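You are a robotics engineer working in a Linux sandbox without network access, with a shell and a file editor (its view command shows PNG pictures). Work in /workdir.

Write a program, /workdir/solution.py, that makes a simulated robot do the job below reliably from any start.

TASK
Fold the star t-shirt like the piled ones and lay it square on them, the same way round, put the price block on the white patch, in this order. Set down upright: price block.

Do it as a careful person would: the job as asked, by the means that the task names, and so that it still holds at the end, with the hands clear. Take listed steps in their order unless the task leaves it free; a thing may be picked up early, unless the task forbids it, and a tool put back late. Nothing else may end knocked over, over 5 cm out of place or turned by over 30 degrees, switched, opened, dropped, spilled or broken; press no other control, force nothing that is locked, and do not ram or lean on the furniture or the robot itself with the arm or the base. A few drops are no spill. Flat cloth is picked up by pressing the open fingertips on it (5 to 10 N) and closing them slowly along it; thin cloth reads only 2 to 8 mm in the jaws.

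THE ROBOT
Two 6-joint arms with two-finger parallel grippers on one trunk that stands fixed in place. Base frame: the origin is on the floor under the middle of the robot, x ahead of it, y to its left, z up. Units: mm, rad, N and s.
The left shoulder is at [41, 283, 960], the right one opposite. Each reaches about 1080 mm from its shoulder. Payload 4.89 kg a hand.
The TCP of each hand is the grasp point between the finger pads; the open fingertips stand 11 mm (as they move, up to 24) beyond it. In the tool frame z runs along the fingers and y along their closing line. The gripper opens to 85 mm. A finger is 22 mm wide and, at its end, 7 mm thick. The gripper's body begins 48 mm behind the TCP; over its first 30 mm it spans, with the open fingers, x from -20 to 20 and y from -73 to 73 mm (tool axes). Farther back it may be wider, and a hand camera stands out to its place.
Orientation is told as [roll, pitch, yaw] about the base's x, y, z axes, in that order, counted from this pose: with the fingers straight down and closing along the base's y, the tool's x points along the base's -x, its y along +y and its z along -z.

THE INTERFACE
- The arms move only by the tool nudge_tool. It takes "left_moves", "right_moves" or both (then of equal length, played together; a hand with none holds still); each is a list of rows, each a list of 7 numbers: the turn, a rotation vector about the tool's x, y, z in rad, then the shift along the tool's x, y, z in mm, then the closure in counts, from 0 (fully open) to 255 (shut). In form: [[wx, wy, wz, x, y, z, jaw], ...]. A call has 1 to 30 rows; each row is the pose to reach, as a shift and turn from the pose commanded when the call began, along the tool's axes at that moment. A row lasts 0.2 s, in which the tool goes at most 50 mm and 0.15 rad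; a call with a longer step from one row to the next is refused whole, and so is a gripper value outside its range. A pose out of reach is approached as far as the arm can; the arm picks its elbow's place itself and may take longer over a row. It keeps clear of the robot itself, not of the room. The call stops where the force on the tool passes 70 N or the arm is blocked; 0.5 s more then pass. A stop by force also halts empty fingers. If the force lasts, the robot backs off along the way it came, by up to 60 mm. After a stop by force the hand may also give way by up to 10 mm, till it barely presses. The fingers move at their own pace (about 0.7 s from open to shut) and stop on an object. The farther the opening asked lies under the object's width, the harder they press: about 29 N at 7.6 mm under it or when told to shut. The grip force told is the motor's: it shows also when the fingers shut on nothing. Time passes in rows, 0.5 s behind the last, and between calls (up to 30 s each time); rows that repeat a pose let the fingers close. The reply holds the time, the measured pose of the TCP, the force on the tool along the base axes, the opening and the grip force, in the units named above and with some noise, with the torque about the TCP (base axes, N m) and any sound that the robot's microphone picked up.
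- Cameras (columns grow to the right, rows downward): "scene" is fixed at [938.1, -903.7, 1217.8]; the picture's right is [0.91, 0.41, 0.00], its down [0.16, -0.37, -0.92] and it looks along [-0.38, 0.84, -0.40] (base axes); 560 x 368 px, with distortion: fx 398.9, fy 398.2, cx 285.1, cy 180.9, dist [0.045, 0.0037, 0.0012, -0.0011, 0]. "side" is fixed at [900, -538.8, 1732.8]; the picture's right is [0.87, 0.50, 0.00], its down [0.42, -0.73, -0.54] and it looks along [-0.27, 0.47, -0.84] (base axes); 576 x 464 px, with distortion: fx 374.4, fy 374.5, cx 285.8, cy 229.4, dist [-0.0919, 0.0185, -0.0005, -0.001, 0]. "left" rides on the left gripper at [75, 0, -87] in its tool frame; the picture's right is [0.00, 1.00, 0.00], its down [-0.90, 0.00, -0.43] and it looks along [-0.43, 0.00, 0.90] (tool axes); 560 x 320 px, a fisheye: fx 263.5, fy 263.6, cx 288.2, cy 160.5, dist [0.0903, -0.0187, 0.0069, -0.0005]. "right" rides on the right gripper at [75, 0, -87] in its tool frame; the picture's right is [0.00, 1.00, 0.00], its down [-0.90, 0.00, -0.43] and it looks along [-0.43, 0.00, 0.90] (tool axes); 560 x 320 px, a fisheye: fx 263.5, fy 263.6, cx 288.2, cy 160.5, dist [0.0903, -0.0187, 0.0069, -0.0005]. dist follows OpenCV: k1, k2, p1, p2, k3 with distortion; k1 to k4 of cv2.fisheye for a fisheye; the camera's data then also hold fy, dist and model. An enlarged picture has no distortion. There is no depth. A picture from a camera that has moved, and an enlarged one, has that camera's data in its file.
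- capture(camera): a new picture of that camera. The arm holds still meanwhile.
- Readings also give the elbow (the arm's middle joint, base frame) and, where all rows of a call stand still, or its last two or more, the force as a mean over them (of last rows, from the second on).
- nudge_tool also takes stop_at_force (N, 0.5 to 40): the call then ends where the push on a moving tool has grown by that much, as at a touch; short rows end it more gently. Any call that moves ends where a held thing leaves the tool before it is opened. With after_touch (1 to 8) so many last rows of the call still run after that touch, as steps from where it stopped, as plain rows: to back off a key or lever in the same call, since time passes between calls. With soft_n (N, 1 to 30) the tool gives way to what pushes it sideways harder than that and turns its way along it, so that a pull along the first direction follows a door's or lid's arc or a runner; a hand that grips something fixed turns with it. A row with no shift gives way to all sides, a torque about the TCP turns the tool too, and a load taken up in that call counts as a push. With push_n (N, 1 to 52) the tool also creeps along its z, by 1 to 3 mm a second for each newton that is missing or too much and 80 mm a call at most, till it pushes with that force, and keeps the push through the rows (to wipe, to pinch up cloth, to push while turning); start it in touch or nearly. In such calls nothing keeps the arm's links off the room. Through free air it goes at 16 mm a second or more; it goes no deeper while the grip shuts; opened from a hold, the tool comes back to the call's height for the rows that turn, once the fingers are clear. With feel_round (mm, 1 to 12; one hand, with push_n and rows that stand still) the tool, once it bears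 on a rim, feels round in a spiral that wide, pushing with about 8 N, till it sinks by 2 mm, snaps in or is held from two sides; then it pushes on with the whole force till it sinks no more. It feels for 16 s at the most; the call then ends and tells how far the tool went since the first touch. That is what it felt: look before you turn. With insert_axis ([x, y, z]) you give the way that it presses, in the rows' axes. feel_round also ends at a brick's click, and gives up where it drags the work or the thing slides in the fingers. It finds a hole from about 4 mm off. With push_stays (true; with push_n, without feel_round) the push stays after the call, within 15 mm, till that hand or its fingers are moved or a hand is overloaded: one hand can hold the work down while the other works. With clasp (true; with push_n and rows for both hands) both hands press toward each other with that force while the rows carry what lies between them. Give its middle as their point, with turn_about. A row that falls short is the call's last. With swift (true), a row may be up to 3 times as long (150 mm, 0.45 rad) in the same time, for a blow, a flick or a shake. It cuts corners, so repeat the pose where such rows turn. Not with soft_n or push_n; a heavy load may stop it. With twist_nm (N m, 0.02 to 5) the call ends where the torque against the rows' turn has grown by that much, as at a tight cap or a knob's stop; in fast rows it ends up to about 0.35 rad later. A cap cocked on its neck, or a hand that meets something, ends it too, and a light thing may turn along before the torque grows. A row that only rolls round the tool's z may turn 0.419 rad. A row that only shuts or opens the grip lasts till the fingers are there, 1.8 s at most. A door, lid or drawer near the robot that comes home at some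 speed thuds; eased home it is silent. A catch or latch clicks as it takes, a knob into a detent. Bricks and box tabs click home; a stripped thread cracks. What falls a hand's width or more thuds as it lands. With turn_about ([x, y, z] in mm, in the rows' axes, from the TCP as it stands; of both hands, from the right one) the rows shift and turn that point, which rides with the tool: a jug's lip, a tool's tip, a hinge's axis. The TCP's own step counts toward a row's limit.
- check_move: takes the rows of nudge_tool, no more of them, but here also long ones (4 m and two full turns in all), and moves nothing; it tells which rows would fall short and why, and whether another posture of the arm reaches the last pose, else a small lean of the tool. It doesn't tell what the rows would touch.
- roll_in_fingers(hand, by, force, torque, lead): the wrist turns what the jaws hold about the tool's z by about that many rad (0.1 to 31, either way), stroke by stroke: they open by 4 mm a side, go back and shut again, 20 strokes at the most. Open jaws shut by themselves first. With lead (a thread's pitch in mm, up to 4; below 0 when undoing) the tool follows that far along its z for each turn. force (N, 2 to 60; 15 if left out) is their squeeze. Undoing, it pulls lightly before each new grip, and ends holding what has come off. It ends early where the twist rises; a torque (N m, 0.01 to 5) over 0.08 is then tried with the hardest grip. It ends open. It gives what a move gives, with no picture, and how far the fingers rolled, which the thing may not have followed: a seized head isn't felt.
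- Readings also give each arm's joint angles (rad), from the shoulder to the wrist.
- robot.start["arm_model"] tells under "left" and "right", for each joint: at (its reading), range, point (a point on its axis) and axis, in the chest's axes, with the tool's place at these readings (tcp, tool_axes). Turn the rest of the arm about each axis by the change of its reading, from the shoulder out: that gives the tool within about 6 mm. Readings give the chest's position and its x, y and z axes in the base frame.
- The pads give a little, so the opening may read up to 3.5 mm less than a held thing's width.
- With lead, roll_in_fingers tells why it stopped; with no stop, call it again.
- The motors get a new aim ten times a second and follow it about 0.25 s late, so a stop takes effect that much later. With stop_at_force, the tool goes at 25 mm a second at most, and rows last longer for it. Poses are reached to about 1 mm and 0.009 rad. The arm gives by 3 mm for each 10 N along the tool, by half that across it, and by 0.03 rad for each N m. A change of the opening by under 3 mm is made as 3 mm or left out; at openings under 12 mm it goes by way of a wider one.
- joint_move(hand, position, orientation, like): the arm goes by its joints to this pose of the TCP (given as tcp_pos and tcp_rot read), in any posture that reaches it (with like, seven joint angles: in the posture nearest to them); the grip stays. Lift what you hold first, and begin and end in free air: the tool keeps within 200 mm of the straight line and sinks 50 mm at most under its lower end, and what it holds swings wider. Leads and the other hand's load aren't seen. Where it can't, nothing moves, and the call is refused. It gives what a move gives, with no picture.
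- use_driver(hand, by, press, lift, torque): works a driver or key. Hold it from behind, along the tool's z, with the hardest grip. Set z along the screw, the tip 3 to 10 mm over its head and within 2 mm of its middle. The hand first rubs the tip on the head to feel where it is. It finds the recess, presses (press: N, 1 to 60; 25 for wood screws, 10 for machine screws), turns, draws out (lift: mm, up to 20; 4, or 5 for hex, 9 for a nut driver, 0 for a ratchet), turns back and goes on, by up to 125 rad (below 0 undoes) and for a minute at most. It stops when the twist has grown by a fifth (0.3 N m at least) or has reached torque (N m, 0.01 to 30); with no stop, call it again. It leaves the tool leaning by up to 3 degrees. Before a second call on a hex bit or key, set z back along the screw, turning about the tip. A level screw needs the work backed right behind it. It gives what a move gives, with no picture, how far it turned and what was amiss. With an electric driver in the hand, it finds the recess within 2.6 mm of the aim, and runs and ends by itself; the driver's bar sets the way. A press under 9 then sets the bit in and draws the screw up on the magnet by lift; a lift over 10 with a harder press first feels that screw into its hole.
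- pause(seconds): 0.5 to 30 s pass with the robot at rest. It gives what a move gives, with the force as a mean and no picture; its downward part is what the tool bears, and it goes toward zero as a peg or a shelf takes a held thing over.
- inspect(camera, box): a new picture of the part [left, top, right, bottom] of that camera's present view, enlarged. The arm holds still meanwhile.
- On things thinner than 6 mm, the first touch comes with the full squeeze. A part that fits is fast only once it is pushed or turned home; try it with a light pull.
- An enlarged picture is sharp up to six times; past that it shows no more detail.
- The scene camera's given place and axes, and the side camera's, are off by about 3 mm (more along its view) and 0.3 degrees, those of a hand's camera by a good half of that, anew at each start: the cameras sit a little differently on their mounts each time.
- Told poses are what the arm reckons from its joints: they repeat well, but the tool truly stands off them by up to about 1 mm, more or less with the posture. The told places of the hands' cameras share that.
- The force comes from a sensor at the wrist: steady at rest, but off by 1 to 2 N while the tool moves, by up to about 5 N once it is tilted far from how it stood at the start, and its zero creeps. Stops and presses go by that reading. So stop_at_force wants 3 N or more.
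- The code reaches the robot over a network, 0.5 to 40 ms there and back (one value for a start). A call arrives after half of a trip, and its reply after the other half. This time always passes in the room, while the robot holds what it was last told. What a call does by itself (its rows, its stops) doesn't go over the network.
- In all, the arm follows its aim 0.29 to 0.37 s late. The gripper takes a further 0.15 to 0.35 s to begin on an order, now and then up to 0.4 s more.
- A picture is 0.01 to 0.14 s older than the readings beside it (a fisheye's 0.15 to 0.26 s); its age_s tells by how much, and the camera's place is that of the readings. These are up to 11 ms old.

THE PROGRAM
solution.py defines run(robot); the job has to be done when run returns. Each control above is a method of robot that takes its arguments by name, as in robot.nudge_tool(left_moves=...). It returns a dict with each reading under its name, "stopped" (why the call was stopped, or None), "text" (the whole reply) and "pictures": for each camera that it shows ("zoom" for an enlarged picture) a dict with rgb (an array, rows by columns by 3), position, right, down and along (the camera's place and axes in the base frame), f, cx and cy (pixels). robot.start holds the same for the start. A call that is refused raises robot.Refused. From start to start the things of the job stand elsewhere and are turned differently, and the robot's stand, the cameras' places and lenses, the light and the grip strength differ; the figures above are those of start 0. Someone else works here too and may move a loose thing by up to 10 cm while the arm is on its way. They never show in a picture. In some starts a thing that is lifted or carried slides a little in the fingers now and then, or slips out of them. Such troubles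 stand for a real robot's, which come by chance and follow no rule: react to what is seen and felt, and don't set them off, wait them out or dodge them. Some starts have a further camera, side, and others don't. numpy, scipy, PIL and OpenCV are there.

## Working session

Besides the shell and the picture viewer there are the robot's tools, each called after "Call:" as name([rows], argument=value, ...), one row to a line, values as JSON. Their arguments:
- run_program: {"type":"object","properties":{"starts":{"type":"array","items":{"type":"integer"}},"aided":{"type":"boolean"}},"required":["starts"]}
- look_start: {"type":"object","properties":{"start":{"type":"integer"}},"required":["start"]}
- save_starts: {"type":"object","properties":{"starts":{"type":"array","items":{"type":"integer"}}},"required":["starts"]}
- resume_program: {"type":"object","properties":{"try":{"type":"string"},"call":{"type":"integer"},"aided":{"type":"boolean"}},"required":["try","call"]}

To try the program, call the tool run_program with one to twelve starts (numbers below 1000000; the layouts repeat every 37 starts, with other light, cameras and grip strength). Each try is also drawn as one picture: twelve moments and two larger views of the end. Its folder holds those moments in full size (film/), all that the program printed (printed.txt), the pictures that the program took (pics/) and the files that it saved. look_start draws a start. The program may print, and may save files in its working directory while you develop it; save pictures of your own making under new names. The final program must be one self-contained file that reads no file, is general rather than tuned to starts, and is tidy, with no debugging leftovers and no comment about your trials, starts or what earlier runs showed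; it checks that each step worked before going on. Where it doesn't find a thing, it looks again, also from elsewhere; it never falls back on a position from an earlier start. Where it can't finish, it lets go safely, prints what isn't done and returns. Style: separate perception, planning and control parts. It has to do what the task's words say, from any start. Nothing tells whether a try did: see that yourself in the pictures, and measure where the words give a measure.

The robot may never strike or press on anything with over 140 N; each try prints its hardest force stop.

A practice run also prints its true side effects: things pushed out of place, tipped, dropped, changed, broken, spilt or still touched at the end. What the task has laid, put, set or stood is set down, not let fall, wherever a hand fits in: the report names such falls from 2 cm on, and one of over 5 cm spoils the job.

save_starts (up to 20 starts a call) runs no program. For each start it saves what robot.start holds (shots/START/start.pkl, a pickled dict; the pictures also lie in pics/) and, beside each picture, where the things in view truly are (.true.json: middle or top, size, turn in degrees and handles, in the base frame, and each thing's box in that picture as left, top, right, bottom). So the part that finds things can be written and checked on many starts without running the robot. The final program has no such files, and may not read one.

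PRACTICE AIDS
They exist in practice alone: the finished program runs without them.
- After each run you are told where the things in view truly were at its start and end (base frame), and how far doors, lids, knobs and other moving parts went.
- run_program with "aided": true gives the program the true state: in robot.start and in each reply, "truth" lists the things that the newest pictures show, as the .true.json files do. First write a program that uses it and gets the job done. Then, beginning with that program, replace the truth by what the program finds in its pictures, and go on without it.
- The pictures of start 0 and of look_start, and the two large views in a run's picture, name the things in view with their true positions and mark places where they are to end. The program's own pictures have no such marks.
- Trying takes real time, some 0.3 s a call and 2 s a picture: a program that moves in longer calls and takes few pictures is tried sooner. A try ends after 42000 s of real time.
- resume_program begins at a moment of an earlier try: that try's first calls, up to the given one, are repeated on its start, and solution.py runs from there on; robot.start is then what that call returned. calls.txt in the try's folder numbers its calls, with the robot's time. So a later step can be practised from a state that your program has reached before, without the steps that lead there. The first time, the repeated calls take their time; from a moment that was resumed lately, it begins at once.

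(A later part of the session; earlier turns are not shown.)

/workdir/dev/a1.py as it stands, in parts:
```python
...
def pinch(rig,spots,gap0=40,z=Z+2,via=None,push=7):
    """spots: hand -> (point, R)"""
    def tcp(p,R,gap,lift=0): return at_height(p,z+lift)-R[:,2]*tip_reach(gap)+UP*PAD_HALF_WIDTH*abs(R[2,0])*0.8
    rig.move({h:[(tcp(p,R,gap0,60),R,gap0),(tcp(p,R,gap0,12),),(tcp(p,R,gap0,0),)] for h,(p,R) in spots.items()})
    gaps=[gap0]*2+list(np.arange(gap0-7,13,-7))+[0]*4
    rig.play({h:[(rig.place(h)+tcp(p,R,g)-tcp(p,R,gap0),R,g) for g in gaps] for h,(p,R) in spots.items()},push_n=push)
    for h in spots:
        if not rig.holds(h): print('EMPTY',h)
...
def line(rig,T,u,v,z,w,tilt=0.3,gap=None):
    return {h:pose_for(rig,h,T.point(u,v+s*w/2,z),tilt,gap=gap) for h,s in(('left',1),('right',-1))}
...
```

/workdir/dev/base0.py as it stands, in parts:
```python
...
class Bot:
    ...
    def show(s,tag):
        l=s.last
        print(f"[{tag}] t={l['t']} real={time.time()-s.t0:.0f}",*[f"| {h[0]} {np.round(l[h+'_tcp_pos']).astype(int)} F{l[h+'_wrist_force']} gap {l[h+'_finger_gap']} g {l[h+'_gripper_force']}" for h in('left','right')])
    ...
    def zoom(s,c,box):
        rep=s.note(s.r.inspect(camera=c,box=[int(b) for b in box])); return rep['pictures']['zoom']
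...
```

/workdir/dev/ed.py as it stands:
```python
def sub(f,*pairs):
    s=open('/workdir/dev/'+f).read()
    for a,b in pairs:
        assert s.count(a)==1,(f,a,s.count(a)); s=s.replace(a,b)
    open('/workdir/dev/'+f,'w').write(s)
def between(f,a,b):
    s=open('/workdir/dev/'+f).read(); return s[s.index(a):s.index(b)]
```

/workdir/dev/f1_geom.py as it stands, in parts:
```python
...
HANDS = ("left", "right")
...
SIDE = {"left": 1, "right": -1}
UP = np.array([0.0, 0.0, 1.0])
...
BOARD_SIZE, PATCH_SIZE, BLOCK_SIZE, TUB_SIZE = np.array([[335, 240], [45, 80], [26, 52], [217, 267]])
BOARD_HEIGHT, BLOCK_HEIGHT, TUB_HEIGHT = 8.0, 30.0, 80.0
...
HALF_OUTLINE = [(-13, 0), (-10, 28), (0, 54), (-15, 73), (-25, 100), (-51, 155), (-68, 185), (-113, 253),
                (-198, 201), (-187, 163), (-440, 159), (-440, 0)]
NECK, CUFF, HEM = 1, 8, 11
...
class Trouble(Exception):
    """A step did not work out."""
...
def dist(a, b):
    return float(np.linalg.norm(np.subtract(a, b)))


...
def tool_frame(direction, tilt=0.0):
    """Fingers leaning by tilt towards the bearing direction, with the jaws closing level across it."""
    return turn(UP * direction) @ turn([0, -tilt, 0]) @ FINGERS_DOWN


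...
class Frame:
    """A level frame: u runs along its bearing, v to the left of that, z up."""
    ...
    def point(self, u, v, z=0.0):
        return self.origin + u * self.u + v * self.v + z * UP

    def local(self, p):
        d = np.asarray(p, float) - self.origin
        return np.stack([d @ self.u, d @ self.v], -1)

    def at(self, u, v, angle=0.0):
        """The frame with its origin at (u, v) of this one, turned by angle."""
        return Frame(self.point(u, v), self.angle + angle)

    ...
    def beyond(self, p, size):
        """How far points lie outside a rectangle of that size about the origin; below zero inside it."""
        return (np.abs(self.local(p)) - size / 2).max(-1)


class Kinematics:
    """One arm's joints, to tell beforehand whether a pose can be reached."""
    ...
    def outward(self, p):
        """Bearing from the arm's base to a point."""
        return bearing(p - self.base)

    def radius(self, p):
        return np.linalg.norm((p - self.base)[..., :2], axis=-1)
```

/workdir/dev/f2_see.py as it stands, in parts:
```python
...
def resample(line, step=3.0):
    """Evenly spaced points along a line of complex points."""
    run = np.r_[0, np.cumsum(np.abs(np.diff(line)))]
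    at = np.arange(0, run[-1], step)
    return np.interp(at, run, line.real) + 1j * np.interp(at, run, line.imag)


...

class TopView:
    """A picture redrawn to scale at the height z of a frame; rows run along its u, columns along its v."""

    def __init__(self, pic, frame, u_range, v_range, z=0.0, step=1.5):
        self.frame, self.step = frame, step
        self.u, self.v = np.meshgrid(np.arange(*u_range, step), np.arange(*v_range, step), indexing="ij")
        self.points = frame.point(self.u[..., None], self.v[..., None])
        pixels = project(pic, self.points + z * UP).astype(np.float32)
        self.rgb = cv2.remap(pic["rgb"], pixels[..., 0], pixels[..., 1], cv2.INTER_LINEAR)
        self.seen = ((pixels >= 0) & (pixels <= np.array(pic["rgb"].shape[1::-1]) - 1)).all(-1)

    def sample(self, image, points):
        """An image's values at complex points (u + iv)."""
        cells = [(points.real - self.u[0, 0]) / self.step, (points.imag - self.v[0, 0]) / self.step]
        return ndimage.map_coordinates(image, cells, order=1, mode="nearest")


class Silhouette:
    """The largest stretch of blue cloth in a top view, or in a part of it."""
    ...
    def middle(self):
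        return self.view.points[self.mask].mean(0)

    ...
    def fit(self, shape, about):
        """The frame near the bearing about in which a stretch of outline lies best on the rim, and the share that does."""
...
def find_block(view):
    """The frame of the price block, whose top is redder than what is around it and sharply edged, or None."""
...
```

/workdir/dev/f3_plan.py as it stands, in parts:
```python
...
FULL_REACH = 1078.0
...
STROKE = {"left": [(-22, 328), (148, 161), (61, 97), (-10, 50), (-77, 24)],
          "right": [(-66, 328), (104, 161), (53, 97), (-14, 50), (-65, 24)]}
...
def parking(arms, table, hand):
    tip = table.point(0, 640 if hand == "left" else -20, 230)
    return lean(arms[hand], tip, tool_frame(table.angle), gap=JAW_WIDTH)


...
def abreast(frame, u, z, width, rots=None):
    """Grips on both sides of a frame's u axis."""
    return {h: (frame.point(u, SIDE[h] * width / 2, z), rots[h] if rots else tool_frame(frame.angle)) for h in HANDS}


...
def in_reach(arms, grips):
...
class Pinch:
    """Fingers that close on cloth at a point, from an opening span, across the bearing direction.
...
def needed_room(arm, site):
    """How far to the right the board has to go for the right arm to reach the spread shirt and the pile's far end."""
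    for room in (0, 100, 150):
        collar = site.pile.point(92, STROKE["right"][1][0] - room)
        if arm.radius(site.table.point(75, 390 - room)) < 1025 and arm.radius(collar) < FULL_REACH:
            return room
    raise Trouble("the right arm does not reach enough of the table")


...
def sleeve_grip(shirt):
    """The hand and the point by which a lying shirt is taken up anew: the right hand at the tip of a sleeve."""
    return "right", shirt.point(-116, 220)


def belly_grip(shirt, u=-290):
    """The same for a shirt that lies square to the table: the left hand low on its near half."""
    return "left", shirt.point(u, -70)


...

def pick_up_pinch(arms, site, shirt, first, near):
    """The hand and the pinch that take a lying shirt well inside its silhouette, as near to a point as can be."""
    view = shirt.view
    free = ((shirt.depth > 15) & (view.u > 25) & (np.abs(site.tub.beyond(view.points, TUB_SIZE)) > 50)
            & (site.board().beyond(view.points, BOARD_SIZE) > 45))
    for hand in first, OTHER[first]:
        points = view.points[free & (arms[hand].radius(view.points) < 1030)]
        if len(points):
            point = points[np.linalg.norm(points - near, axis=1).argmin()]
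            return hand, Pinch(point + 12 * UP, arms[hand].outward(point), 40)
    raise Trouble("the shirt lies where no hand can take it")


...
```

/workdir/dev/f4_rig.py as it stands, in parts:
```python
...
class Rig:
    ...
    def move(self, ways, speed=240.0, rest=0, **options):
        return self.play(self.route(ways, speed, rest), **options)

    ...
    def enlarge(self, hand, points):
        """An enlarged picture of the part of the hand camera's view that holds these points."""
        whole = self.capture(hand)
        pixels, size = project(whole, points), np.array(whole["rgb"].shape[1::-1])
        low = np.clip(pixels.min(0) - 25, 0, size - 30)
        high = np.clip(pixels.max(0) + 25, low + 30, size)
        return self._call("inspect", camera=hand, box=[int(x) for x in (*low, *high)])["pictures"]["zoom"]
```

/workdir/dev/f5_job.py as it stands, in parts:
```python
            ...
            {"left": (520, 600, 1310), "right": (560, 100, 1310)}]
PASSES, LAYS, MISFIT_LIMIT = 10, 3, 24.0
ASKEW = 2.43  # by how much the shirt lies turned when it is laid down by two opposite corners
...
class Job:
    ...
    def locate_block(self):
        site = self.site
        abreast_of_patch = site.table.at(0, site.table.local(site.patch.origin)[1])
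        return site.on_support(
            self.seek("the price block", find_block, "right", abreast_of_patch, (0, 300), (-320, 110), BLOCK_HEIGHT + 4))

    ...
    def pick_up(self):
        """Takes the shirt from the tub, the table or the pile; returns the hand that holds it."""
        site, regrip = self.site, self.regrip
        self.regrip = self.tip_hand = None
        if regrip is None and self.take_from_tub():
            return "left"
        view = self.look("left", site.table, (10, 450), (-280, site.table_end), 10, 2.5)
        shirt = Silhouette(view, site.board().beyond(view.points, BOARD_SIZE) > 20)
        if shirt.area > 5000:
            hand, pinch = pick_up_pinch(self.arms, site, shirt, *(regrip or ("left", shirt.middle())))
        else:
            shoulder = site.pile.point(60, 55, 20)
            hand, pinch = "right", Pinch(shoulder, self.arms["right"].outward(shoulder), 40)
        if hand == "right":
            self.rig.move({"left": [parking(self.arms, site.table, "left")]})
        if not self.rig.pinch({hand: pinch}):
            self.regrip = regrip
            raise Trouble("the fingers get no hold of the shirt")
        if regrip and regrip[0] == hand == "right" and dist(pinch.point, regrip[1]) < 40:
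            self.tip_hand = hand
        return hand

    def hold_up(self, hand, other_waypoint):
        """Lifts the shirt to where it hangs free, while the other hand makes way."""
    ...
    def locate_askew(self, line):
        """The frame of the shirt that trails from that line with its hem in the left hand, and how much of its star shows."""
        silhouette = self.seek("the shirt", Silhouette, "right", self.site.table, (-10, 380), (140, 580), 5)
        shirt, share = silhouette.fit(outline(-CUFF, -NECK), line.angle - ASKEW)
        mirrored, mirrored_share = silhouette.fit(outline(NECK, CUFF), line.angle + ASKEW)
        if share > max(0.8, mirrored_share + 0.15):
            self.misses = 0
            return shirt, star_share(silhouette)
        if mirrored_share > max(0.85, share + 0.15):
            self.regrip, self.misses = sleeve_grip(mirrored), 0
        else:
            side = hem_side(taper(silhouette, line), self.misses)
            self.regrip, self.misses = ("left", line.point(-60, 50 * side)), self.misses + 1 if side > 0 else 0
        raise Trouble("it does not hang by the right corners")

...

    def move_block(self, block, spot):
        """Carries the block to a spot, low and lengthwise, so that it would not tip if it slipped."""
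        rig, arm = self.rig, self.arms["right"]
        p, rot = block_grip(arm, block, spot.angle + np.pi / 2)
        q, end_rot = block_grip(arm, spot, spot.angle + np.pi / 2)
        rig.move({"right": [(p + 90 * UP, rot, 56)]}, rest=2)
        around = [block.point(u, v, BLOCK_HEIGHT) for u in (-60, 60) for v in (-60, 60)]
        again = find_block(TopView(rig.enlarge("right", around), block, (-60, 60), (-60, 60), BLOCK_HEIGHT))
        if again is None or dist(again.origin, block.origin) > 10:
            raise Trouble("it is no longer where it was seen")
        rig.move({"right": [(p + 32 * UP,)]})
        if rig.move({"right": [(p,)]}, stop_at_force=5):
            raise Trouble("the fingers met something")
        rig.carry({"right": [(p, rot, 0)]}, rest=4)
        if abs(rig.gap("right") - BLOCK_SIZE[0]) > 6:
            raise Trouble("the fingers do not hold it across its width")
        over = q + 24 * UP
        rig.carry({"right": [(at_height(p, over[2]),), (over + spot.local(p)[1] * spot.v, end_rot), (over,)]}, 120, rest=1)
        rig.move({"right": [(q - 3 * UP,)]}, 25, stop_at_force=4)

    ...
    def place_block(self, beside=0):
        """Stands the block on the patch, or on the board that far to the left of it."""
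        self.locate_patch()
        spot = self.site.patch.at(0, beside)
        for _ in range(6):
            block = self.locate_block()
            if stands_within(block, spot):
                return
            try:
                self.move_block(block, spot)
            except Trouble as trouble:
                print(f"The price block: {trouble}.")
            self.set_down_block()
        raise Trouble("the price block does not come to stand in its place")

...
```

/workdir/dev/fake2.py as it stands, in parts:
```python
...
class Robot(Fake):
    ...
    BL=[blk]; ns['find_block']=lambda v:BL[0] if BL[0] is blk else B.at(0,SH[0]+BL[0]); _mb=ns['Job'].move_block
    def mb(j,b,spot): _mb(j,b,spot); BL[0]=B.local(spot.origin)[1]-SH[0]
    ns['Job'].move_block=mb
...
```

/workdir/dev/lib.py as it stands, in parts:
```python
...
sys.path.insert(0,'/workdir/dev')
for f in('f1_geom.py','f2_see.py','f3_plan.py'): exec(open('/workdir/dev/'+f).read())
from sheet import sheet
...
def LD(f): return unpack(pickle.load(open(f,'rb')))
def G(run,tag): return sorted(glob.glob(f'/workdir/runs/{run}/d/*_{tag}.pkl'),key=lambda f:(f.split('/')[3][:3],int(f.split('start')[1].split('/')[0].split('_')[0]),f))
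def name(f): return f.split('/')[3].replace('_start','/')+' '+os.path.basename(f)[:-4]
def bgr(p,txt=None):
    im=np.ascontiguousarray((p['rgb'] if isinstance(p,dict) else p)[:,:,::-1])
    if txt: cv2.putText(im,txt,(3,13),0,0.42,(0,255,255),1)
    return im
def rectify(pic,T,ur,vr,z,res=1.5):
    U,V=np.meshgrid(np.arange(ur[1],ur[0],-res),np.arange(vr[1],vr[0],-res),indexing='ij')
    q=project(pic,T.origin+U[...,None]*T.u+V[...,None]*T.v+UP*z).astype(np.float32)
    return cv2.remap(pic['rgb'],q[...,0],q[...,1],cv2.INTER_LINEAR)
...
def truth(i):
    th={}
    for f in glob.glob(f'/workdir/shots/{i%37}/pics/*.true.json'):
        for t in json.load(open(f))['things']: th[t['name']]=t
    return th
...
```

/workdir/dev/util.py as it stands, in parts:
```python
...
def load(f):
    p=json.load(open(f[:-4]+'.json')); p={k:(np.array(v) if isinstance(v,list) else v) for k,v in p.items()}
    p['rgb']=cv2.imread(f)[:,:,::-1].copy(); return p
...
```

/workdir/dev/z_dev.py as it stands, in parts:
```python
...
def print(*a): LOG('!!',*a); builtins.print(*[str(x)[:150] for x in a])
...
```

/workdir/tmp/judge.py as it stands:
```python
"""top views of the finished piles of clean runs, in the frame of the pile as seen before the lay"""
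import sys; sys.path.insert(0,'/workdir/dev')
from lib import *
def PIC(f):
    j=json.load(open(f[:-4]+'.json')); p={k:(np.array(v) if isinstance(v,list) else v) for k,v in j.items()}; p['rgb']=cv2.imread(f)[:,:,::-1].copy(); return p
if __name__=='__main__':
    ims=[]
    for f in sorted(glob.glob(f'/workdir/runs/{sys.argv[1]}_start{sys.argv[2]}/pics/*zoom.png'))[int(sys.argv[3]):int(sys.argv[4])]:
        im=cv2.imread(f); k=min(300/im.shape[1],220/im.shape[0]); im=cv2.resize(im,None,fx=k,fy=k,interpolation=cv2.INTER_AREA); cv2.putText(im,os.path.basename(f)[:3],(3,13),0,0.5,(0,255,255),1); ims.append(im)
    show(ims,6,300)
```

View /workdir/tmp/s.jpg

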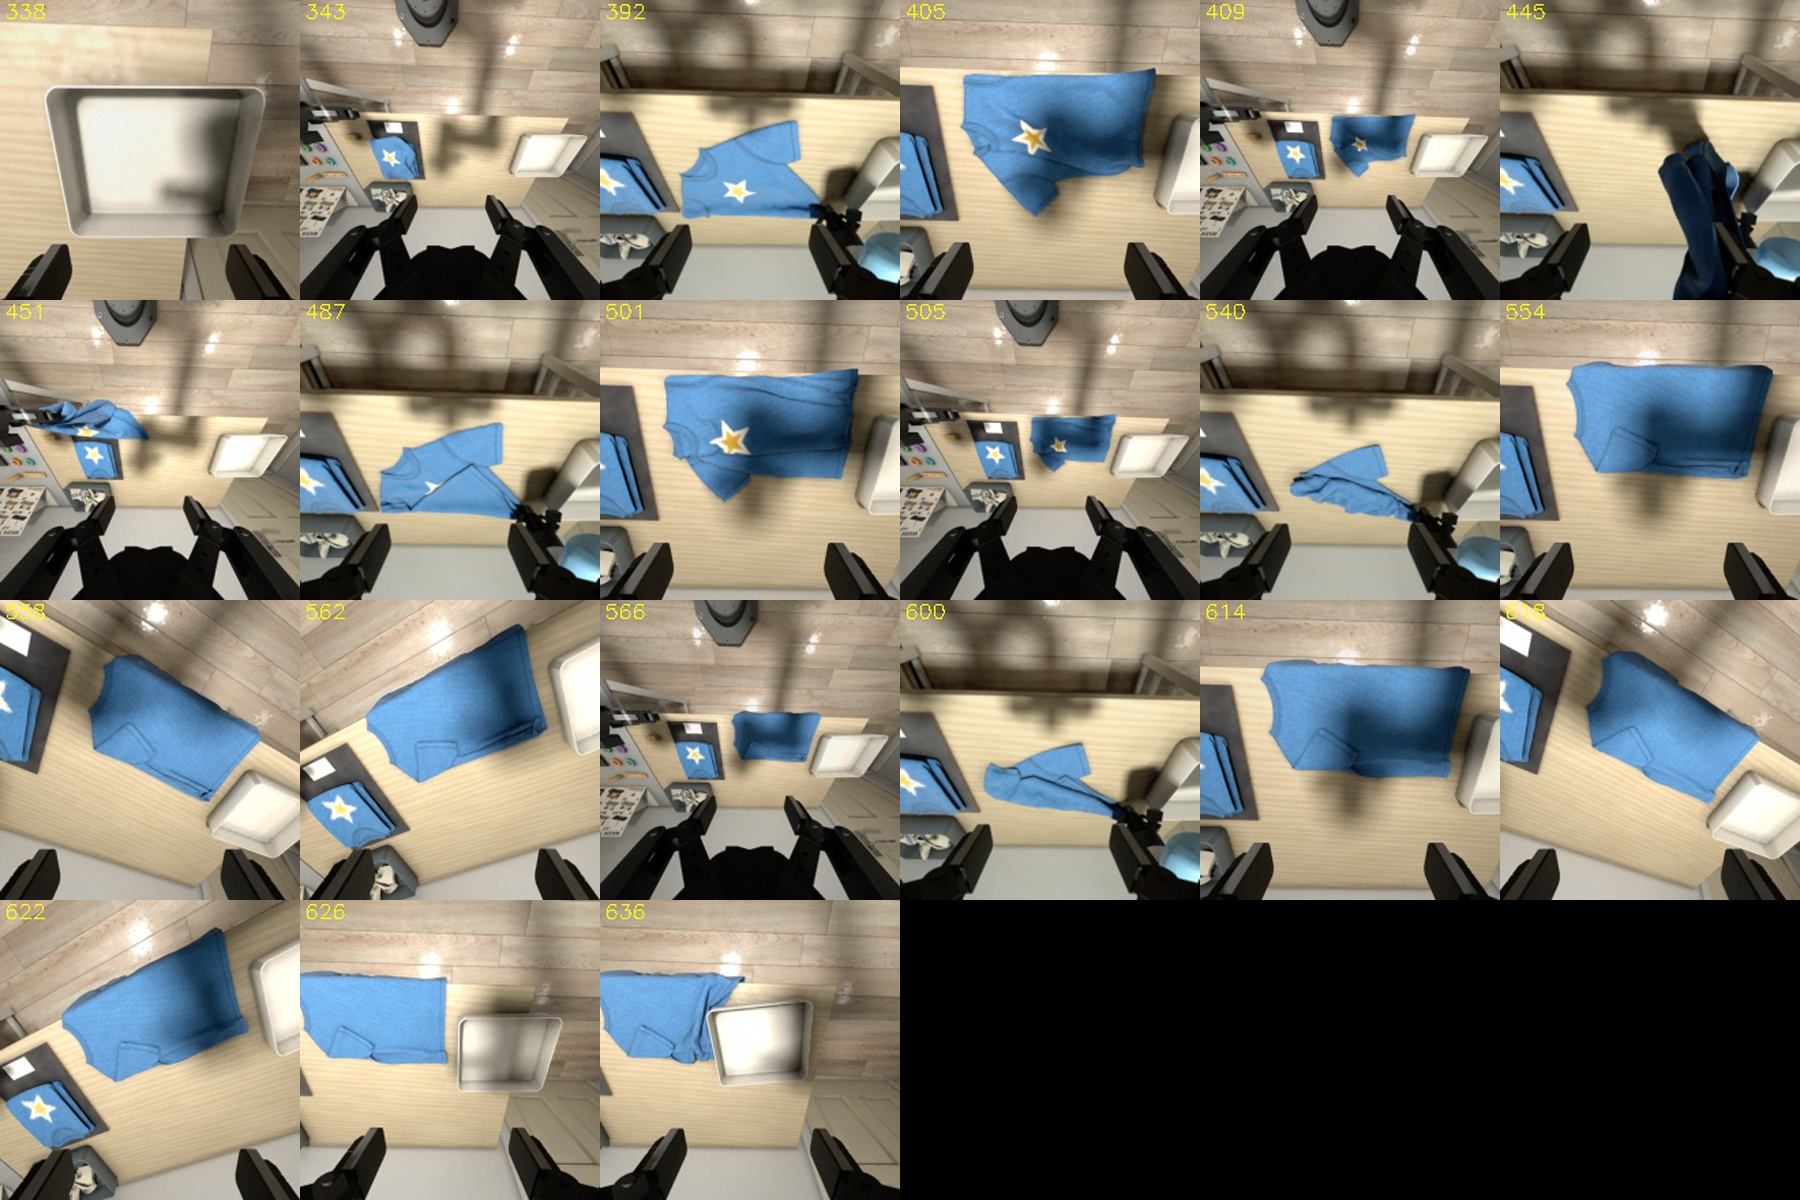

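```bash
cd /workdir; cat > tmp/t_far.py <<'E'
import sys; sys.path.insert(0,'/workdir/dev')
from lib import *
out=[]
for i in range(37):
    st=pickle.load(open(f'/workdir/shots/{i}/start.pkl','rb')); arms={h:Kinematics(st['arm_model'][h],np.array(st['chest position'])) for h in HANDS}
    pa=truth(i)['white patch']; a=np.radians(pa['yaw']+90); A=np.pi/4 if abs(a)>0.5 else 0
    T=Frame([*pa['top'][:2],740],A).at(-60,0)
    rots = {"left": tool_frame(T.angle), "right": tool_frame(T.angle + np.pi / 2)}
    lane=T.at(0,395)
    fars=[next((u for u in range(380, 100, -10) if in_reach(arms, abreast(lane, u + 30 * c, 380, 380, rots))), 0) for c in(0,1)]
    per={h:next((u for u in range(450,100,-10) if arms[h].radius(lane.point(u,SIDE[h]*190))<=1065),0) for h in HANDS}
    out.append((fars[0],i,fars,per,{h:T.local(arms[h].base).round().tolist() for h in HANDS},round(np.degrees(A))))
for o in sorted(out): print(*o[1:])
E
python3 tmp/t_far.py
```

```text
8 [160, 130] {'left': 450, 'right': 160} {'left': [-246.0, 452.0], 'right': [-840.0, -142.0]} 45
12 [220, 190] {'left': 450, 'right': 220} {'left': [-540.0, 303.0], 'right': [-540.0, -537.0]} 0
32 [220, 190] {'left': 450, 'right': 220} {'left': [-201.0, 492.0], 'right': [-795.0, -102.0]} 45
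18 [280, 250] {'left': 420, 'right': 280} {'left': [-641.0, 522.0], 'right': [-641.0, -318.0]} 0
34 [340, 310] {'left': 420, 'right': 340} {'left': [-642.0, 640.0], 'right': [-642.0, -200.0]} 0
19 [350, 320] {'left': 450, 'right': 350} {'left': [-589.0, 560.0], 'right': [-589.0, -280.0]} 0
29 [350, 320] {'left': 420, 'right': 350} {'left': [-633.0, 657.0], 'right': [-633.0, -183.0]} 0
36 [350, 320] {'left': 420, 'right': 350} {'left': [-634.0, 661.0], 'right': [-634.0, -179.0]} 0
13 [370, 340] {'left': 450, 'right': 370} {'left': [-592.0, 590.0], 'right': [-592.0, -250.0]} 0
14 [370, 340] {'left': 410, 'right': 370} {'left': [-640.0, 709.0], 'right': [-640.0, -131.0]} 0
0 [380, 380] {'left': 450, 'right': 440} {'left': [-532.0, 624.0], 'right': [-532.0, -216.0]} 0
1 [380, 360] {'left': 420, 'right': 390} {'left': [-628.0, 746.0], 'right': [-628.0, -94.0]} 0
2 [380, 380] {'left': 450, 'right': 440} {'left': [-534.0, 617.0], 'right': [-534.0, -223.0]} 0
3 [380, 380] {'left': 450, 'right': 450} {'left': [-536.0, 695.0], 'right': [-536.0, -145.0]} 0
4 [380, 380] {'left': 450, 'right': 420} {'left': [-579.0, 692.0], 'right': [-579.0, -148.0]} 0
5 [380, 360] {'left': 450, 'right': 390} {'left': [-585.0, 619.0], 'right': [-585.0, -221.0]} 0
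6 [380, 380] {'left': 450, 'right': 450} {'left': [-480.0, 628.0], 'right': [-480.0, -212.0]} 0
7 [380, 380] {'left': 450, 'right': 410} {'left': [-534.0, 560.0], 'right': [-534.0, -280.0]} 0
9 [380, 380] {'left': 450, 'right': 450} {'left': [-438.0, 744.0], 'right': [-438.0, -96.0]} 0
10 [380, 380] {'left': 450, 'right': 450} {'left': [-489.0, 633.0], 'right': [-489.0, -207.0]} 0
11 [380, 380] {'left': 450, 'right': 450} {'left': [-442.0, 590.0], 'right': [-442.0, -250.0]} 0
15 [380, 380] {'left': 450, 'right': 410} {'left': [-579.0, 660.0], 'right': [-579.0, -180.0]} 0
16 [380, 380] {'left': 450, 'right': 450} {'left': [-486.0, 642.0], 'right': [-486.0, -198.0]} 0
17 [380, 380] {'left': 450, 'right': 450} {'left': [-485.0, 535.0], 'right': [-485.0, -305.0]} 0
20 [380, 380] {'left': 450, 'right': 420} {'left': [-586.0, 697.0], 'right': [-586.0, -143.0]} 0
21 [380, 380] {'left': 450, 'right': 430} {'left': [-586.0, 750.0], 'right': [-586.0, -90.0]} 0
22 [380, 380] {'left': 450, 'right': 410} {'left': [-588.0, 680.0], 'right': [-588.0, -160.0]} 0
23 [380, 380] {'left': 450, 'right': 450} {'left': [-438.0, 593.0], 'right': [-438.0, -247.0]} 0
24 [380, 380] {'left': 450, 'right': 410} {'left': [-592.0, 690.0], 'right': [-592.0, -150.0]} 0
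25 [380, 380] {'left': 450, 'right': 450} {'left': [-534.0, 656.0], 'right': [-534.0, -184.0]} 0
26 [380, 370] {'left': 450, 'right': 400} {'left': [-589.0, 667.0], 'right': [-589.0, -173.0]} 0
27 [380, 380] {'left': 450, 'right': 450} {'left': [-485.0, 671.0], 'right': [-485.0, -169.0]} 0
28 [380, 380] {'left': 450, 'right': 440} {'left': [-387.0, 384.0], 'right': [-387.0, -456.0]} 0
30 [380, 380] {'left': 450, 'right': 450} {'left': [-492.0, 740.0], 'right': [-492.0, -100.0]} 0
31 [380, 380] {'left': 450, 'right': 450} {'left': [-487.0, 693.0], 'right': [-487.0, -147.0]} 0
33 [380, 380] {'left': 450, 'right': 450} {'left': [-483.0, 601.0], 'right': [-483.0, -239.0]} 0
35 [380, 380] {'left': 450, 'right': 410} {'left': [-534.0, 560.0], 'right': [-534.0, -280.0]} 0
```

```bash
cd /workdir; for r in 023_start3459 025_start3496 026_start3533; do echo == $r; grep -E "^==|!!|PILED " runs/$r/log.txt | cut -c1-110 | tr '\n' ';' | cut -c1-900; echo; done
cd dev; cat ed.py; python3 - <<'E'
from ed import *
sub('f3_plan.py',
('''    """How far to the right the board has to go for the right arm to reach the spread shirt and the pile's far end."""
    for room in (0, 100, 150):
        collar = site.pile.point(92, STROKE["right"][1][0] - room)
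        if arm.radius(site.table.point(75, 390 - room)) < 1025 and arm.radius(collar) < FULL_REACH:
            return room
''','''    """How far to the right the board has to go for the right arm to draw the shirt out, to reach its waist and the pile's far end."""
    for room in (0, 100, 150):
        draw, waist = site.table.point(330, 205 - room), site.table.point(75, 390 - room)
        collar = site.pile.point(92, STROKE["right"][1][0] - room)
        if arm.radius(waist) < 1025 and max(arm.radius(draw), arm.radius(collar)) < FULL_REACH:
            return room
'''))
sub('f5_job.py',
('''    def move_block(self, block, spot):
        """Carries the block to a spot, low and lengthwise, so that it would not tip if it slipped."""
''','''    def block_stayed(self, block):
        """Whether the right hand, from just above, sees the block between its fingers still."""
        around = [block.point(u, v, BLOCK_HEIGHT) for u in (-60, 60) for v in (-60, 60)]
        again = find_block(TopView(self.rig.enlarge("right", around), block, (-60, 60), (-60, 60), BLOCK_HEIGHT))
        return again is not None and block.beyond(again.origin, 0.7 * BLOCK_SIZE) < 0

    def move_block(self, block, spot, seen_twice):
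        """Carries the block to a spot, low and lengthwise, so that it would not tip if it slipped."""
'''),
('''        around = [block.point(u, v, BLOCK_HEIGHT) for u in (-60, 60) for v in (-60, 60)]
        again = find_block(TopView(rig.enlarge("right", around), block, (-60, 60), (-60, 60), BLOCK_HEIGHT))
        if again is None or dist(again.origin, block.origin) > 10:
''','''        if not (seen_twice or self.block_stayed(block)):
'''),
('''        spot = self.site.patch.at(0, beside)
        for _ in range(6):
            block = self.locate_block()
''','''        spot, block = self.site.patch.at(0, beside), None
        for _ in range(6):
            before, block = block, self.locate_block()
'''),
('''                self.move_block(block, spot)
''','''                self.move_block(block, spot, before is not None and dist(before.origin, block.origin) < 6)
'''))
sub('fake2.py',("def mb(j,b,spot): _mb(j,b,spot);","def mb(j,b,spot,tw): _mb(j,b,spot,tw);"))
E
./build.sh f1_geom.py f2_see.py f3_plan.py f4_rig.py f5_job.py z_dev.py; cd ..; nproc; for l in 18 12 34 19; do REDO=1 python3 dev/fake2.py $l & done; wait
```

```text
== 023_start3459
== survey;== make_room;== pick_up;== take_corners;== lay_askew;== lay_flat;== double_up;== shift_board;== lay_on_pile;PILED 26.91 star [6.7, -6.0] -7.46 rim [-112.0, -95.0] [123.6, 109.0];PILED truth [[-78, 106], [-98, -92], [103, -85], [124, 97]] None top 41.2 neck [118.2, -17.5] own [[110, 33], ;!! The shirt is taken up anew: it lies 27 mm off the pile.;== pick_up;== take_corners;== lay_askew;== lay_flat;== double_up;== shift_board;== lay_on_pile;PILED 21.02 star [6.0, 4.9] -8.51 rim [-127.0, -111.4] [114.9, 113.2];PILED truth [[-119, -93], [86, -94], [103, 96], [-98, 111]] None top 40.2 neck [115.6, -5.1] own [[41, -14], [;!!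 Not done well: the shirt lies on the pile, but 21 mm off.;== shift_board;== return_tub;== place_block;== withdraw;

== 025_start3496
== survey;== make_room;== pick_up;== take_corners;== lay_askew;== lay_flat;== double_up;== shift_board;== lay_on_pile;!! The shirt is taken up anew: the fingers get no hold of the side fold.;== pick_up;== take_corners;== lay_askew;== lay_flat;== double_up;!! The shirt is taken up anew: the star is not to be seen.;== pick_up;== take_corners;== lay_askew;== lay_flat;== double_up;!! The shirt is taken up anew: the star is not to be seen.;!! Not done: folding the shirt, as it did not come out right.;!! Not done: placing the price block, which comes after the shirt.;== put_down;== shift_board;== return_tub;== withdraw;

== 026_start3533
== survey;== make_room;== pick_up;== take_corners;== lay_askew;== lay_flat;== double_up;== slide_board;== lay_on_pile;PILED 13.4 star [3.8, -1.4] -3.85 rim [-118.0, -104.0] [113.0, 89.5];PILED truth [[-107, 73], [-101, -109], [89, -81], [110, 72]] None top 56.25 neck [114.7, 7.7] own [[23, -43], ;PILED 19.7 star [1.8, -3.0] -5.97 rim [-121.0, -107.0] [109.6, 89.8];PILED truth [[-105, 76], [-101, -106], [88, -83], [107, 74]] None top 50.25 neck [112.7, 7.8] own [[23, -43], ;== slide_board;== return_tub;== place_block;== withdraw;

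def sub(f,*pairs):
    s=open('/workdir/dev/'+f).read()
    for a,b in pairs:
        assert s.count(a)==1,(f,a,s.count(a)); s=s.replace(a,b)
    open('/workdir/dev/'+f,'w').write(s)
def between(f,a,b):
    s=open('/workdir/dev/'+f).read(); return s[s.index(a):s.index(b)]
built
2
19 t 363.0 cpu 16 bad 4 [(108.7, 'near', 14), (111.8, 'near', 14), (267.7, 'near', 14)] ["{'right': 0.34}", "{'left': 0.05, 'right': 0.2}", 'fold [186.0, 440.0] 0.0', "{'left': 0.4, 'right': 0.5}", "{'left': 0.4, 'right': 0.31}", "{'right': 0.34}", "{'left': 0.05, 'right': 0.2}", 'fold [186.0, 440.0] 0.0', "{'left': 0.4, 'right': 0.5}", "{'left': 0.4, 'right': 0.31}"] ['The shirt is taken up anew: it lies 40 mm off the pile.'] 
12 t 408.5 cpu 20 bad 2 [(138.2, 'near', 15), (299.6, 'near', 15)] ['push -150 0.2 l 76.0', "{'right': 0.33}", "{'left': 0.3, 'right': 0.48}", 'fold [186.0, 290.0] 0.0', "{'left': 0.3, 'right': 0.6}", "{'left': 0.3, 'right': 0.3}", "{'right': 0.33}", "{'left': 0.3, 'right': 0.48}", 'fold [186.0, 290.0] 0.0', "{'left': 0.3, 'right': 0.6}", "{'left': 0.3, 'right': 0.3}", 'push 150 0.2 r 76.0'] ['The shirt is taken up anew: it lies 40 mm off the pile.'] 
34 t 406.2 cpu 20 bad 0 [] ["{'right': 0.28}", "{'left': 0.42, 'right': 0.28}", 'fold [186.0, 480.0] 0.0', 'push 100 0.2 r 76.0', "{'left': 0.6, 'right': 0.6}", "{'left': 0.55, 'right': 0.47}", 'push -100 0.7 l 76.0', "{'right': 0.28}", "{'left': 0.42, 'right': 0.28}", 'fold [186.0, 480.0] 0.0', 'push 100 0.2 r 76.0', "{'left': 0.6, 'right': 0.6}", "{'left': 0.55, 'right': 0.47}", 'push -100 0.7 l 76.0'] ['The shirt is taken up anew: it lies 40 mm off the pile.'] 
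18 t 437.5 cpu 21 bad 0 [] ['push -100 0.6 l 76.0', "{'right': 0.34}", "{'left': 0.42, 'right': 0.32}", 'fold [186.0, 380.0] 0.0', 'push 80 0.2 r 76.0', "{'left': 0.59, 'right': 0.6}", "{'left': 0.55, 'right': 0.47}", 'push -80 0.6 l 76.0', "{'right': 0.34}", "{'left': 0.42, 'right': 0.32}", 'fold [186.0, 380.0] 0.0', 'push 80 0.2 r 76.0', "{'left': 0.59, 'right': 0.6}", "{'left': 0.55, 'right': 0.47}", 'push 20 0.2 r 76.0'] ['The shirt is taken up anew: it lies 40 mm off the pile.'] 
```

```bash
cd /workdir; python3 - <<'E'
import sys; sys.path.insert(0,'/workdir/tmp')
from judge import *
ims=[]
for s,a,b in((90343,7,19),(428131,7,13),(312892,7,13)):
    for f in sorted(glob.glob(f'/workdir/runs/037_start{s}/pics/*zoom.png'))[a:b]:
        im=cv2.imread(f); k=min(300/im.shape[1],220/im.shape[0]); im=cv2.resize(im,None,fx=k,fy=k,interpolation=cv2.INTER_AREA); cv2.putText(im,f'{s} '+os.path.basename(f)[:3],(3,13),0,0.5,(0,255,255),1); ims.append(im)
show(ims,6,300)
E
```

```text
(no output)
```

View /workdir/tmp/s.jpg

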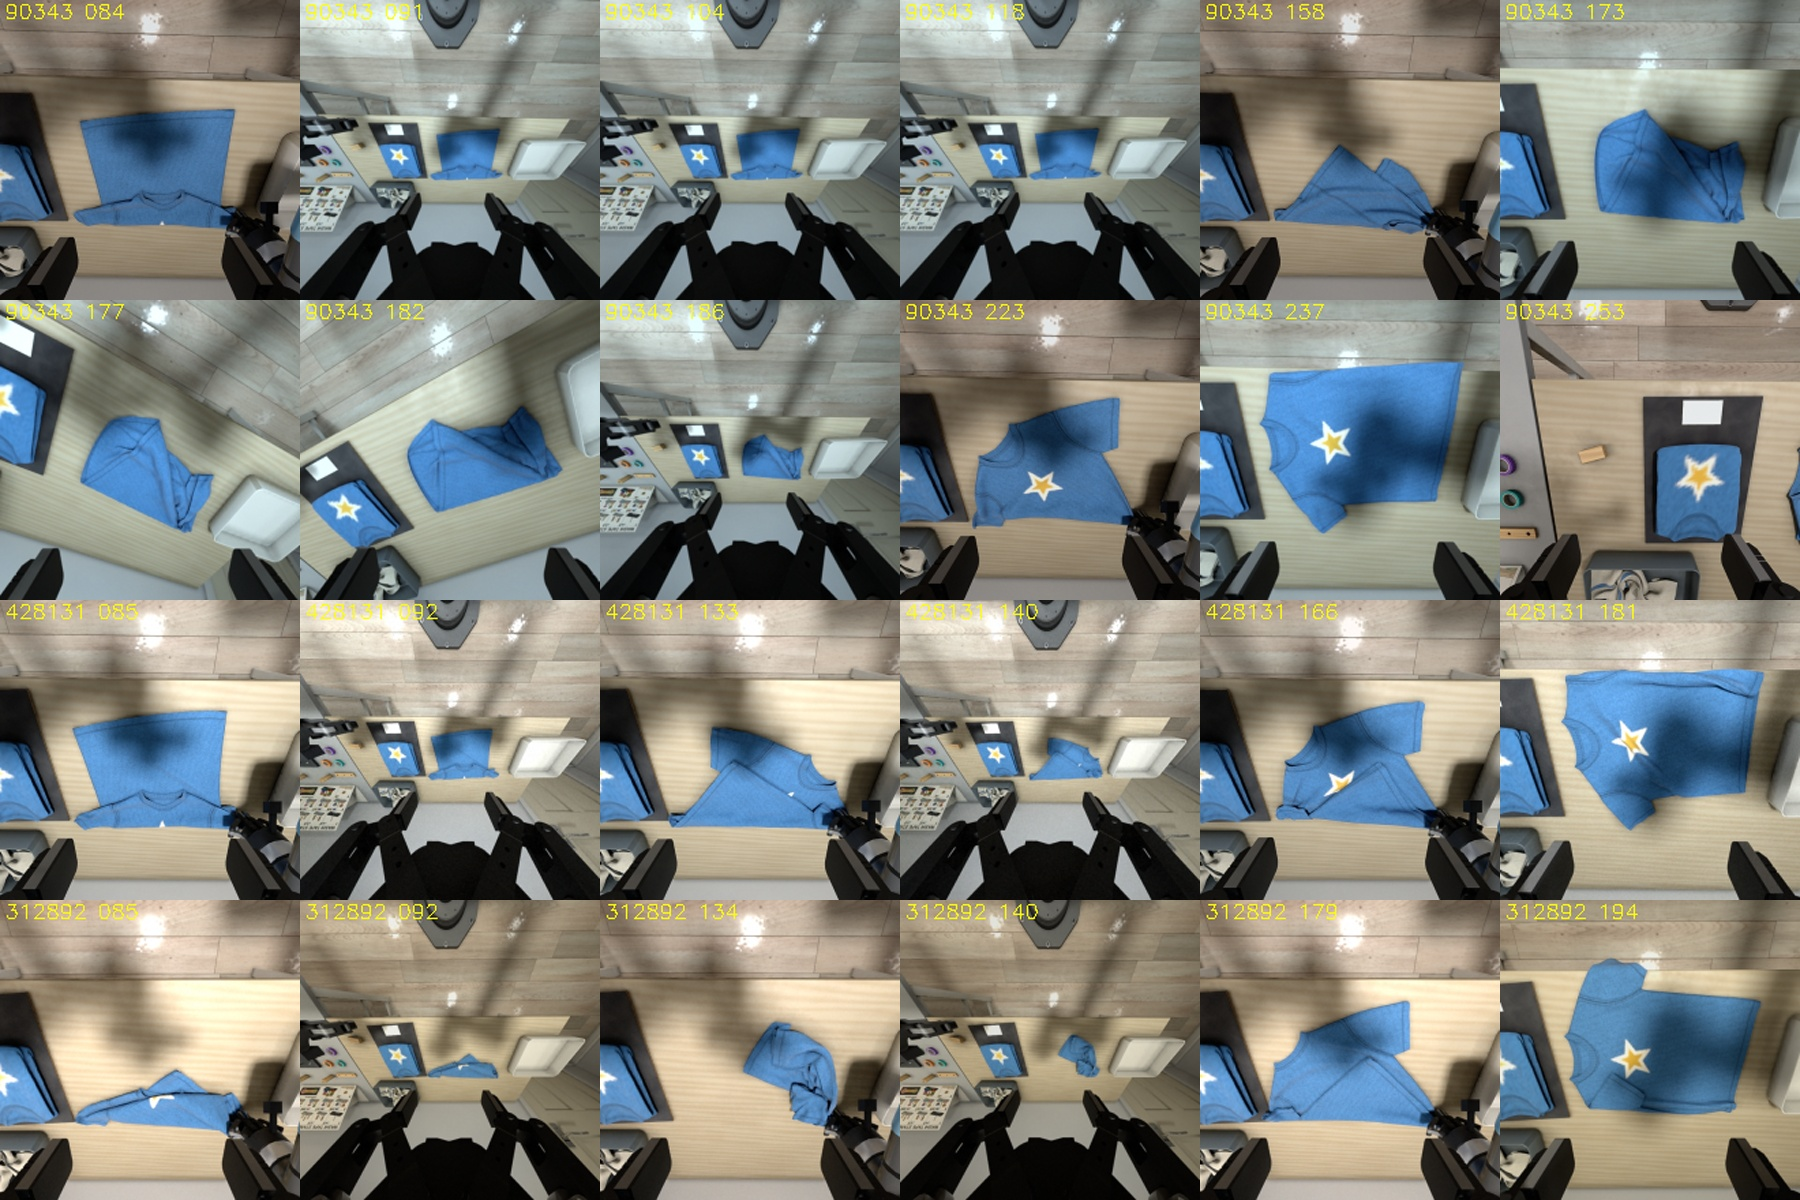

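```bash
cd /workdir; cat tmp/t_seq.py; cat > tmp/t_straight.py <<'E'
"""all askew views of the clean runs and dev runs: area of cloth far from the line of the hands"""
import sys; sys.path.insert(0,'/workdir/tmp')
from judge import *
out=[]
def add(tag,p,T):
    v=TopView(p,T,(-30,400),(120,600),5); s=Silhouette(v)
    if s.area<5000: return
    P=np.c_[v.u[s.mask],v.v[s.mask]]
    near=P[P[:,0]<P[:,0].min()+100]
    out.append((len(near)*1.5**2,np.ptp(P[:,0]),tag,bgr(rectify(p,T,(-30,400),(100,620),5,2.7))))
for f in G('0[23]*','lay_flat'):
    d=LD(f); add(name(f)[4:-9],d['pic'],d['frame'])
for s,n in((90343,84),(428131,85),(90343,158),(312892,85)):
    pa=truth(s)['white patch']; add(str(s),PIC(f'/workdir/runs/037_start{s}/pics/{n:03d}_zoom.png'),Frame([*pa['top'][:2],740],0).at(-60,0))
out.sort(key=lambda o:-o[0]); print(len(out)); ims=[]
for a,d,t,im in out[:27]:
    cv2.putText(im,f'{t} {a/100:.0f} {d:.0f}',(3,13),0,0.45,(0,255,255),1); ims.append(im)
show(ims,9,200)
E
python3 tmp/t_straight.py
```

```text
import sys; sys.path.insert(0,'/workdir/tmp')
from judge import *
ims=[]
for s,a,b in((435810,7,40),(841060,7,19)):
  for f in sorted(glob.glob(f'/workdir/runs/035_start{s}/pics/*zoom.png'))[a:b]:
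    im=cv2.imread(f)
    if (blueness(im[:,:,::-1])>0.15).mean()<0.06 or (im.max(-1)<70).mean()>0.2: continue
    k=min(290/im.shape[1],220/im.shape[0]); im=cv2.resize(im,None,fx=k,fy=k,interpolation=cv2.INTER_AREA)[::-1,::-1].copy(); cv2.putText(im,str(s)[:3]+' '+os.path.basename(f)[:3],(3,13),0,0.5,(0,255,255),1); ims.append(im)
show(ims,8,230)
105
```

View /workdir/tmp/s.jpg

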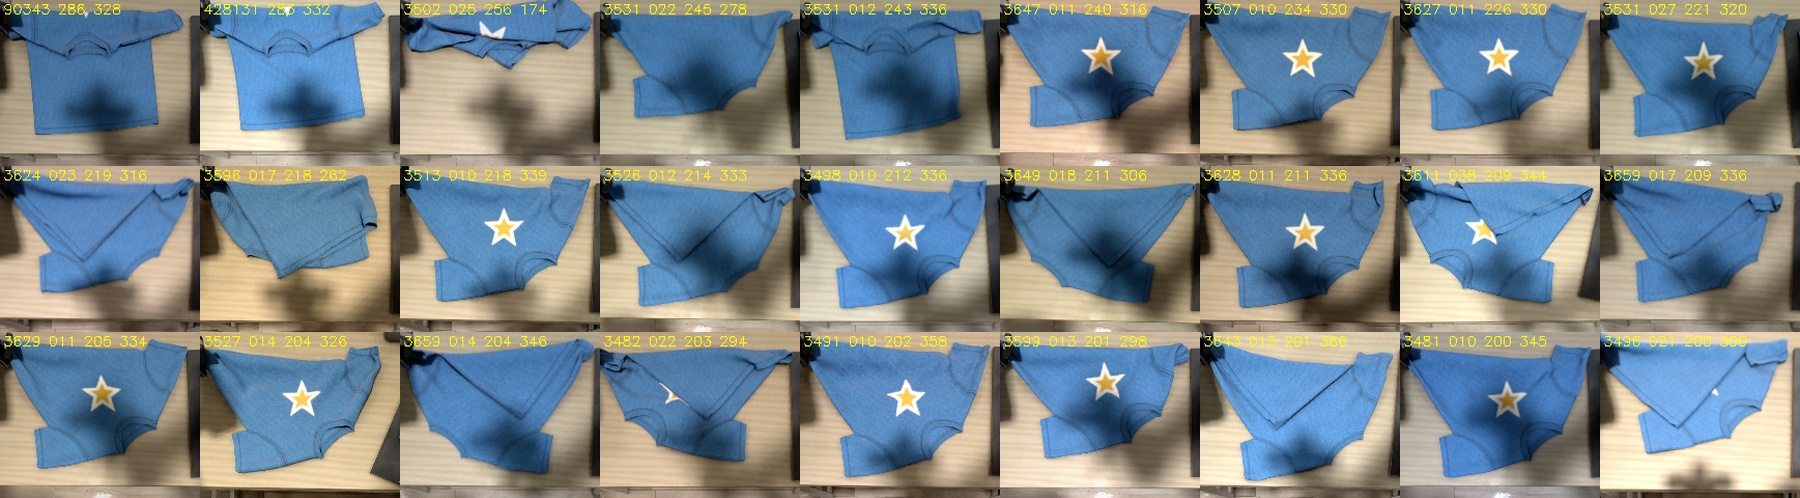

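```bash
cd /workdir/dev; python3 - <<'E'
from ed import *
sub('f2_see.py',
('''class TopView:
''','''def lower_outline():
    """The shirt's outline from its left side at the belly round the hem to its right side."""
    corner = complex(*HALF_OUTLINE[HEM - 1])
    return resample(np.array([corner + 170, corner, corner.conjugate(), corner.conjugate() + 170]))


class TopView:
'''))
sub('f5_job.py',
('PASSES, LAYS, MISFIT_LIMIT = 10, 3, 24.0','PASSES, LAYS, MISFIT_LIMIT = 12, 4, 24.0'),
('''        if mirrored_share > max(0.85, share + 0.15):
            self.regrip, self.misses = sleeve_grip(mirrored), 0
''','''        straight, straight_share = silhouette.fit(lower_outline(), line.angle)
        if mirrored_share > max(0.85, share + 0.15):
            self.regrip, self.misses = sleeve_grip(mirrored), 0
        elif straight_share > 0.8:
            self.regrip, self.misses = belly_grip(straight), 0
'''),
('''        if not self.rig.pinch({hand: pinch}):
            self.regrip = regrip
''','''        for pinch.span in (40, 56, 70):
            if self.rig.pinch({hand: pinch}):
                break
        else:
            self.regrip = regrip
'''))
E
cd ..; cat > tmp/t_straight2.py <<'E'
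import sys; sys.path.insert(0,'/workdir/tmp')
from judge import *
out=[]
def add(tag,p,T):
    v=TopView(p,T,(-30,400),(120,600),5); s=Silhouette(v)
    if s.area<5000: return
    S,sh=s.fit(lower_outline(),T.angle); out.append((round(sh,2),tag,T.local(S.point(-290,-70)).round().tolist()))
for f in G('0[23]*','lay_flat'):
    d=LD(f); add(name(f)[4:-9],d['pic'],d['frame'])
for s,n in((90343,84),(428131,85),(90343,158),(312892,85),(312892,134)):
    pa=truth(s)['white patch']; add(str(s),PIC(f'/workdir/runs/037_start{s}/pics/{n:03d}_zoom.png'),Frame([*pa['top'][:2],740],0).at(-60,0))
for o in sorted(out)[::-1][:8]: print(o)
E
python3 tmp/t_straight2.py; grep -h -A12 "== pick_up" runs/03[0-4]_*/log.txt runs/02[5-9]_*/log.txt | grep "^pinch" | sort | uniq -c
```

```text
(np.float64(1.0), '90343', [217.0, 312.0])
(np.float64(0.94), '428131', [232.0, 302.0])
(np.float64(0.75), '3531 012', [220.0, 300.0])
(np.float64(0.7), '3606 021', [238.0, 356.0])
(np.float64(0.66), '3525 026', [310.0, 301.0])
(np.float64(0.65), '3538 022', [392.0, 332.0])
(np.float64(0.61), '3538 027', [229.0, 342.0])
(np.float64(0.6), '3513 027', [314.0, 356.0])
      1 pinch False {'left': 0.0}
     28 pinch True {'left': 0.0}
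      5 pinch True {'right': 0.05}
     18 pinch True {'right': 0.0}
      1 pinch True {'right': 0.15}
      1 pinch True {'right': 0.1}
      1 pinch True {'right': 0.25}
      1 pinch True {'right': 0.45}
      1 pinch True {'right': 0.4}
      3 pinch True {'right': 0.55}
```

```bash
cd /workdir/dev; python3 - <<'E'
from ed import *
sub('f5_job.py',
('straight_share > 0.8','straight_share > 0.72'),
(between('f5_job.py','''        if shirt.area > 5000:
''','''        return hand

    def hold_up'''),'''        if shirt.area > 5000:
            hand, point = pick_up_point(self.arms, site, shirt, *(regrip or ("left", shirt.middle())))
        else:
            hand, point = "right", site.pile.point(60, 55, 20)
        if hand == "right":
            self.rig.move({"left": [parking(self.arms, site.table, "left")]})
        if not any(self.rig.pinch({hand: Pinch(point, self.arms[hand].outward(point), span)}) for span in (40, 52, 60)):
            self.regrip = regrip
            raise Trouble("the fingers get no hold of the shirt")
        if regrip and regrip[0] == hand == "right" and dist(point, regrip[1]) < 40:
            self.tip_hand = hand
'''))
sub('f3_plan.py',
('''def pick_up_pinch(arms, site, shirt, first, near):
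    """The hand and the pinch that take a lying shirt well inside its silhouette, as near to a point as can be."""''',
'''def pick_up_point(arms, site, shirt, first, near):
    """The hand that takes a lying shirt, and where: well inside its silhouette, as near to a point as can be."""'''),
('''            point = points[np.linalg.norm(points - near, axis=1).argmin()]
            return hand, Pinch(point + 12 * UP, arms[hand].outward(point), 40)
''','''            return hand, points[np.linalg.norm(points - near, axis=1).argmin()] + 12 * UP
'''),
('''    """How far to the right the board has to go for the right arm to draw the shirt out, to reach its waist and the pile's far end."""''',
'''    """How far to the right the board has to go for the right arm to spread the shirt and to reach the pile's far end."""'''))
E
./build.sh f1_geom.py f2_see.py f3_plan.py f4_rig.py f5_job.py z_dev.py; cd ..; for l in 18 28; do REDO=1 python3 dev/fake2.py $l | cut -c1-300 & done; wait
```

```text
built
28 t 371.2 cpu 7 bad 4 [(101.8, 'near', 10), (109.0, 'near', 12), (264.4, 'near', 10)] ["{'right': 0.28}", "{'left': 0.3, 'right': 0.39}", 'fold [186.0, 440.0] 0.0', "{'left': 0.3, 'right': 0.4}", "{'left': 0.3, 'right': 0.3}", "{'right': 0.28}", "{'left': 0.3, 'right': 0.39}", 'fold [186.0, 440.0] 
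18 t 437.5 cpu 11 bad 0 [] ['push -100 0.6 l 76.0', "{'right': 0.34}", "{'left': 0.42, 'right': 0.32}", 'fold [186.0, 380.0] 0.0', 'push 80 0.2 r 76.0', "{'left': 0.59, 'right': 0.6}", "{'left': 0.55, 'right': 0.47}", 'push -80 0.6 l 76.0', "{'right': 0.34}", "{'left': 0.42, 'right': 0.32}", 'fold [
```

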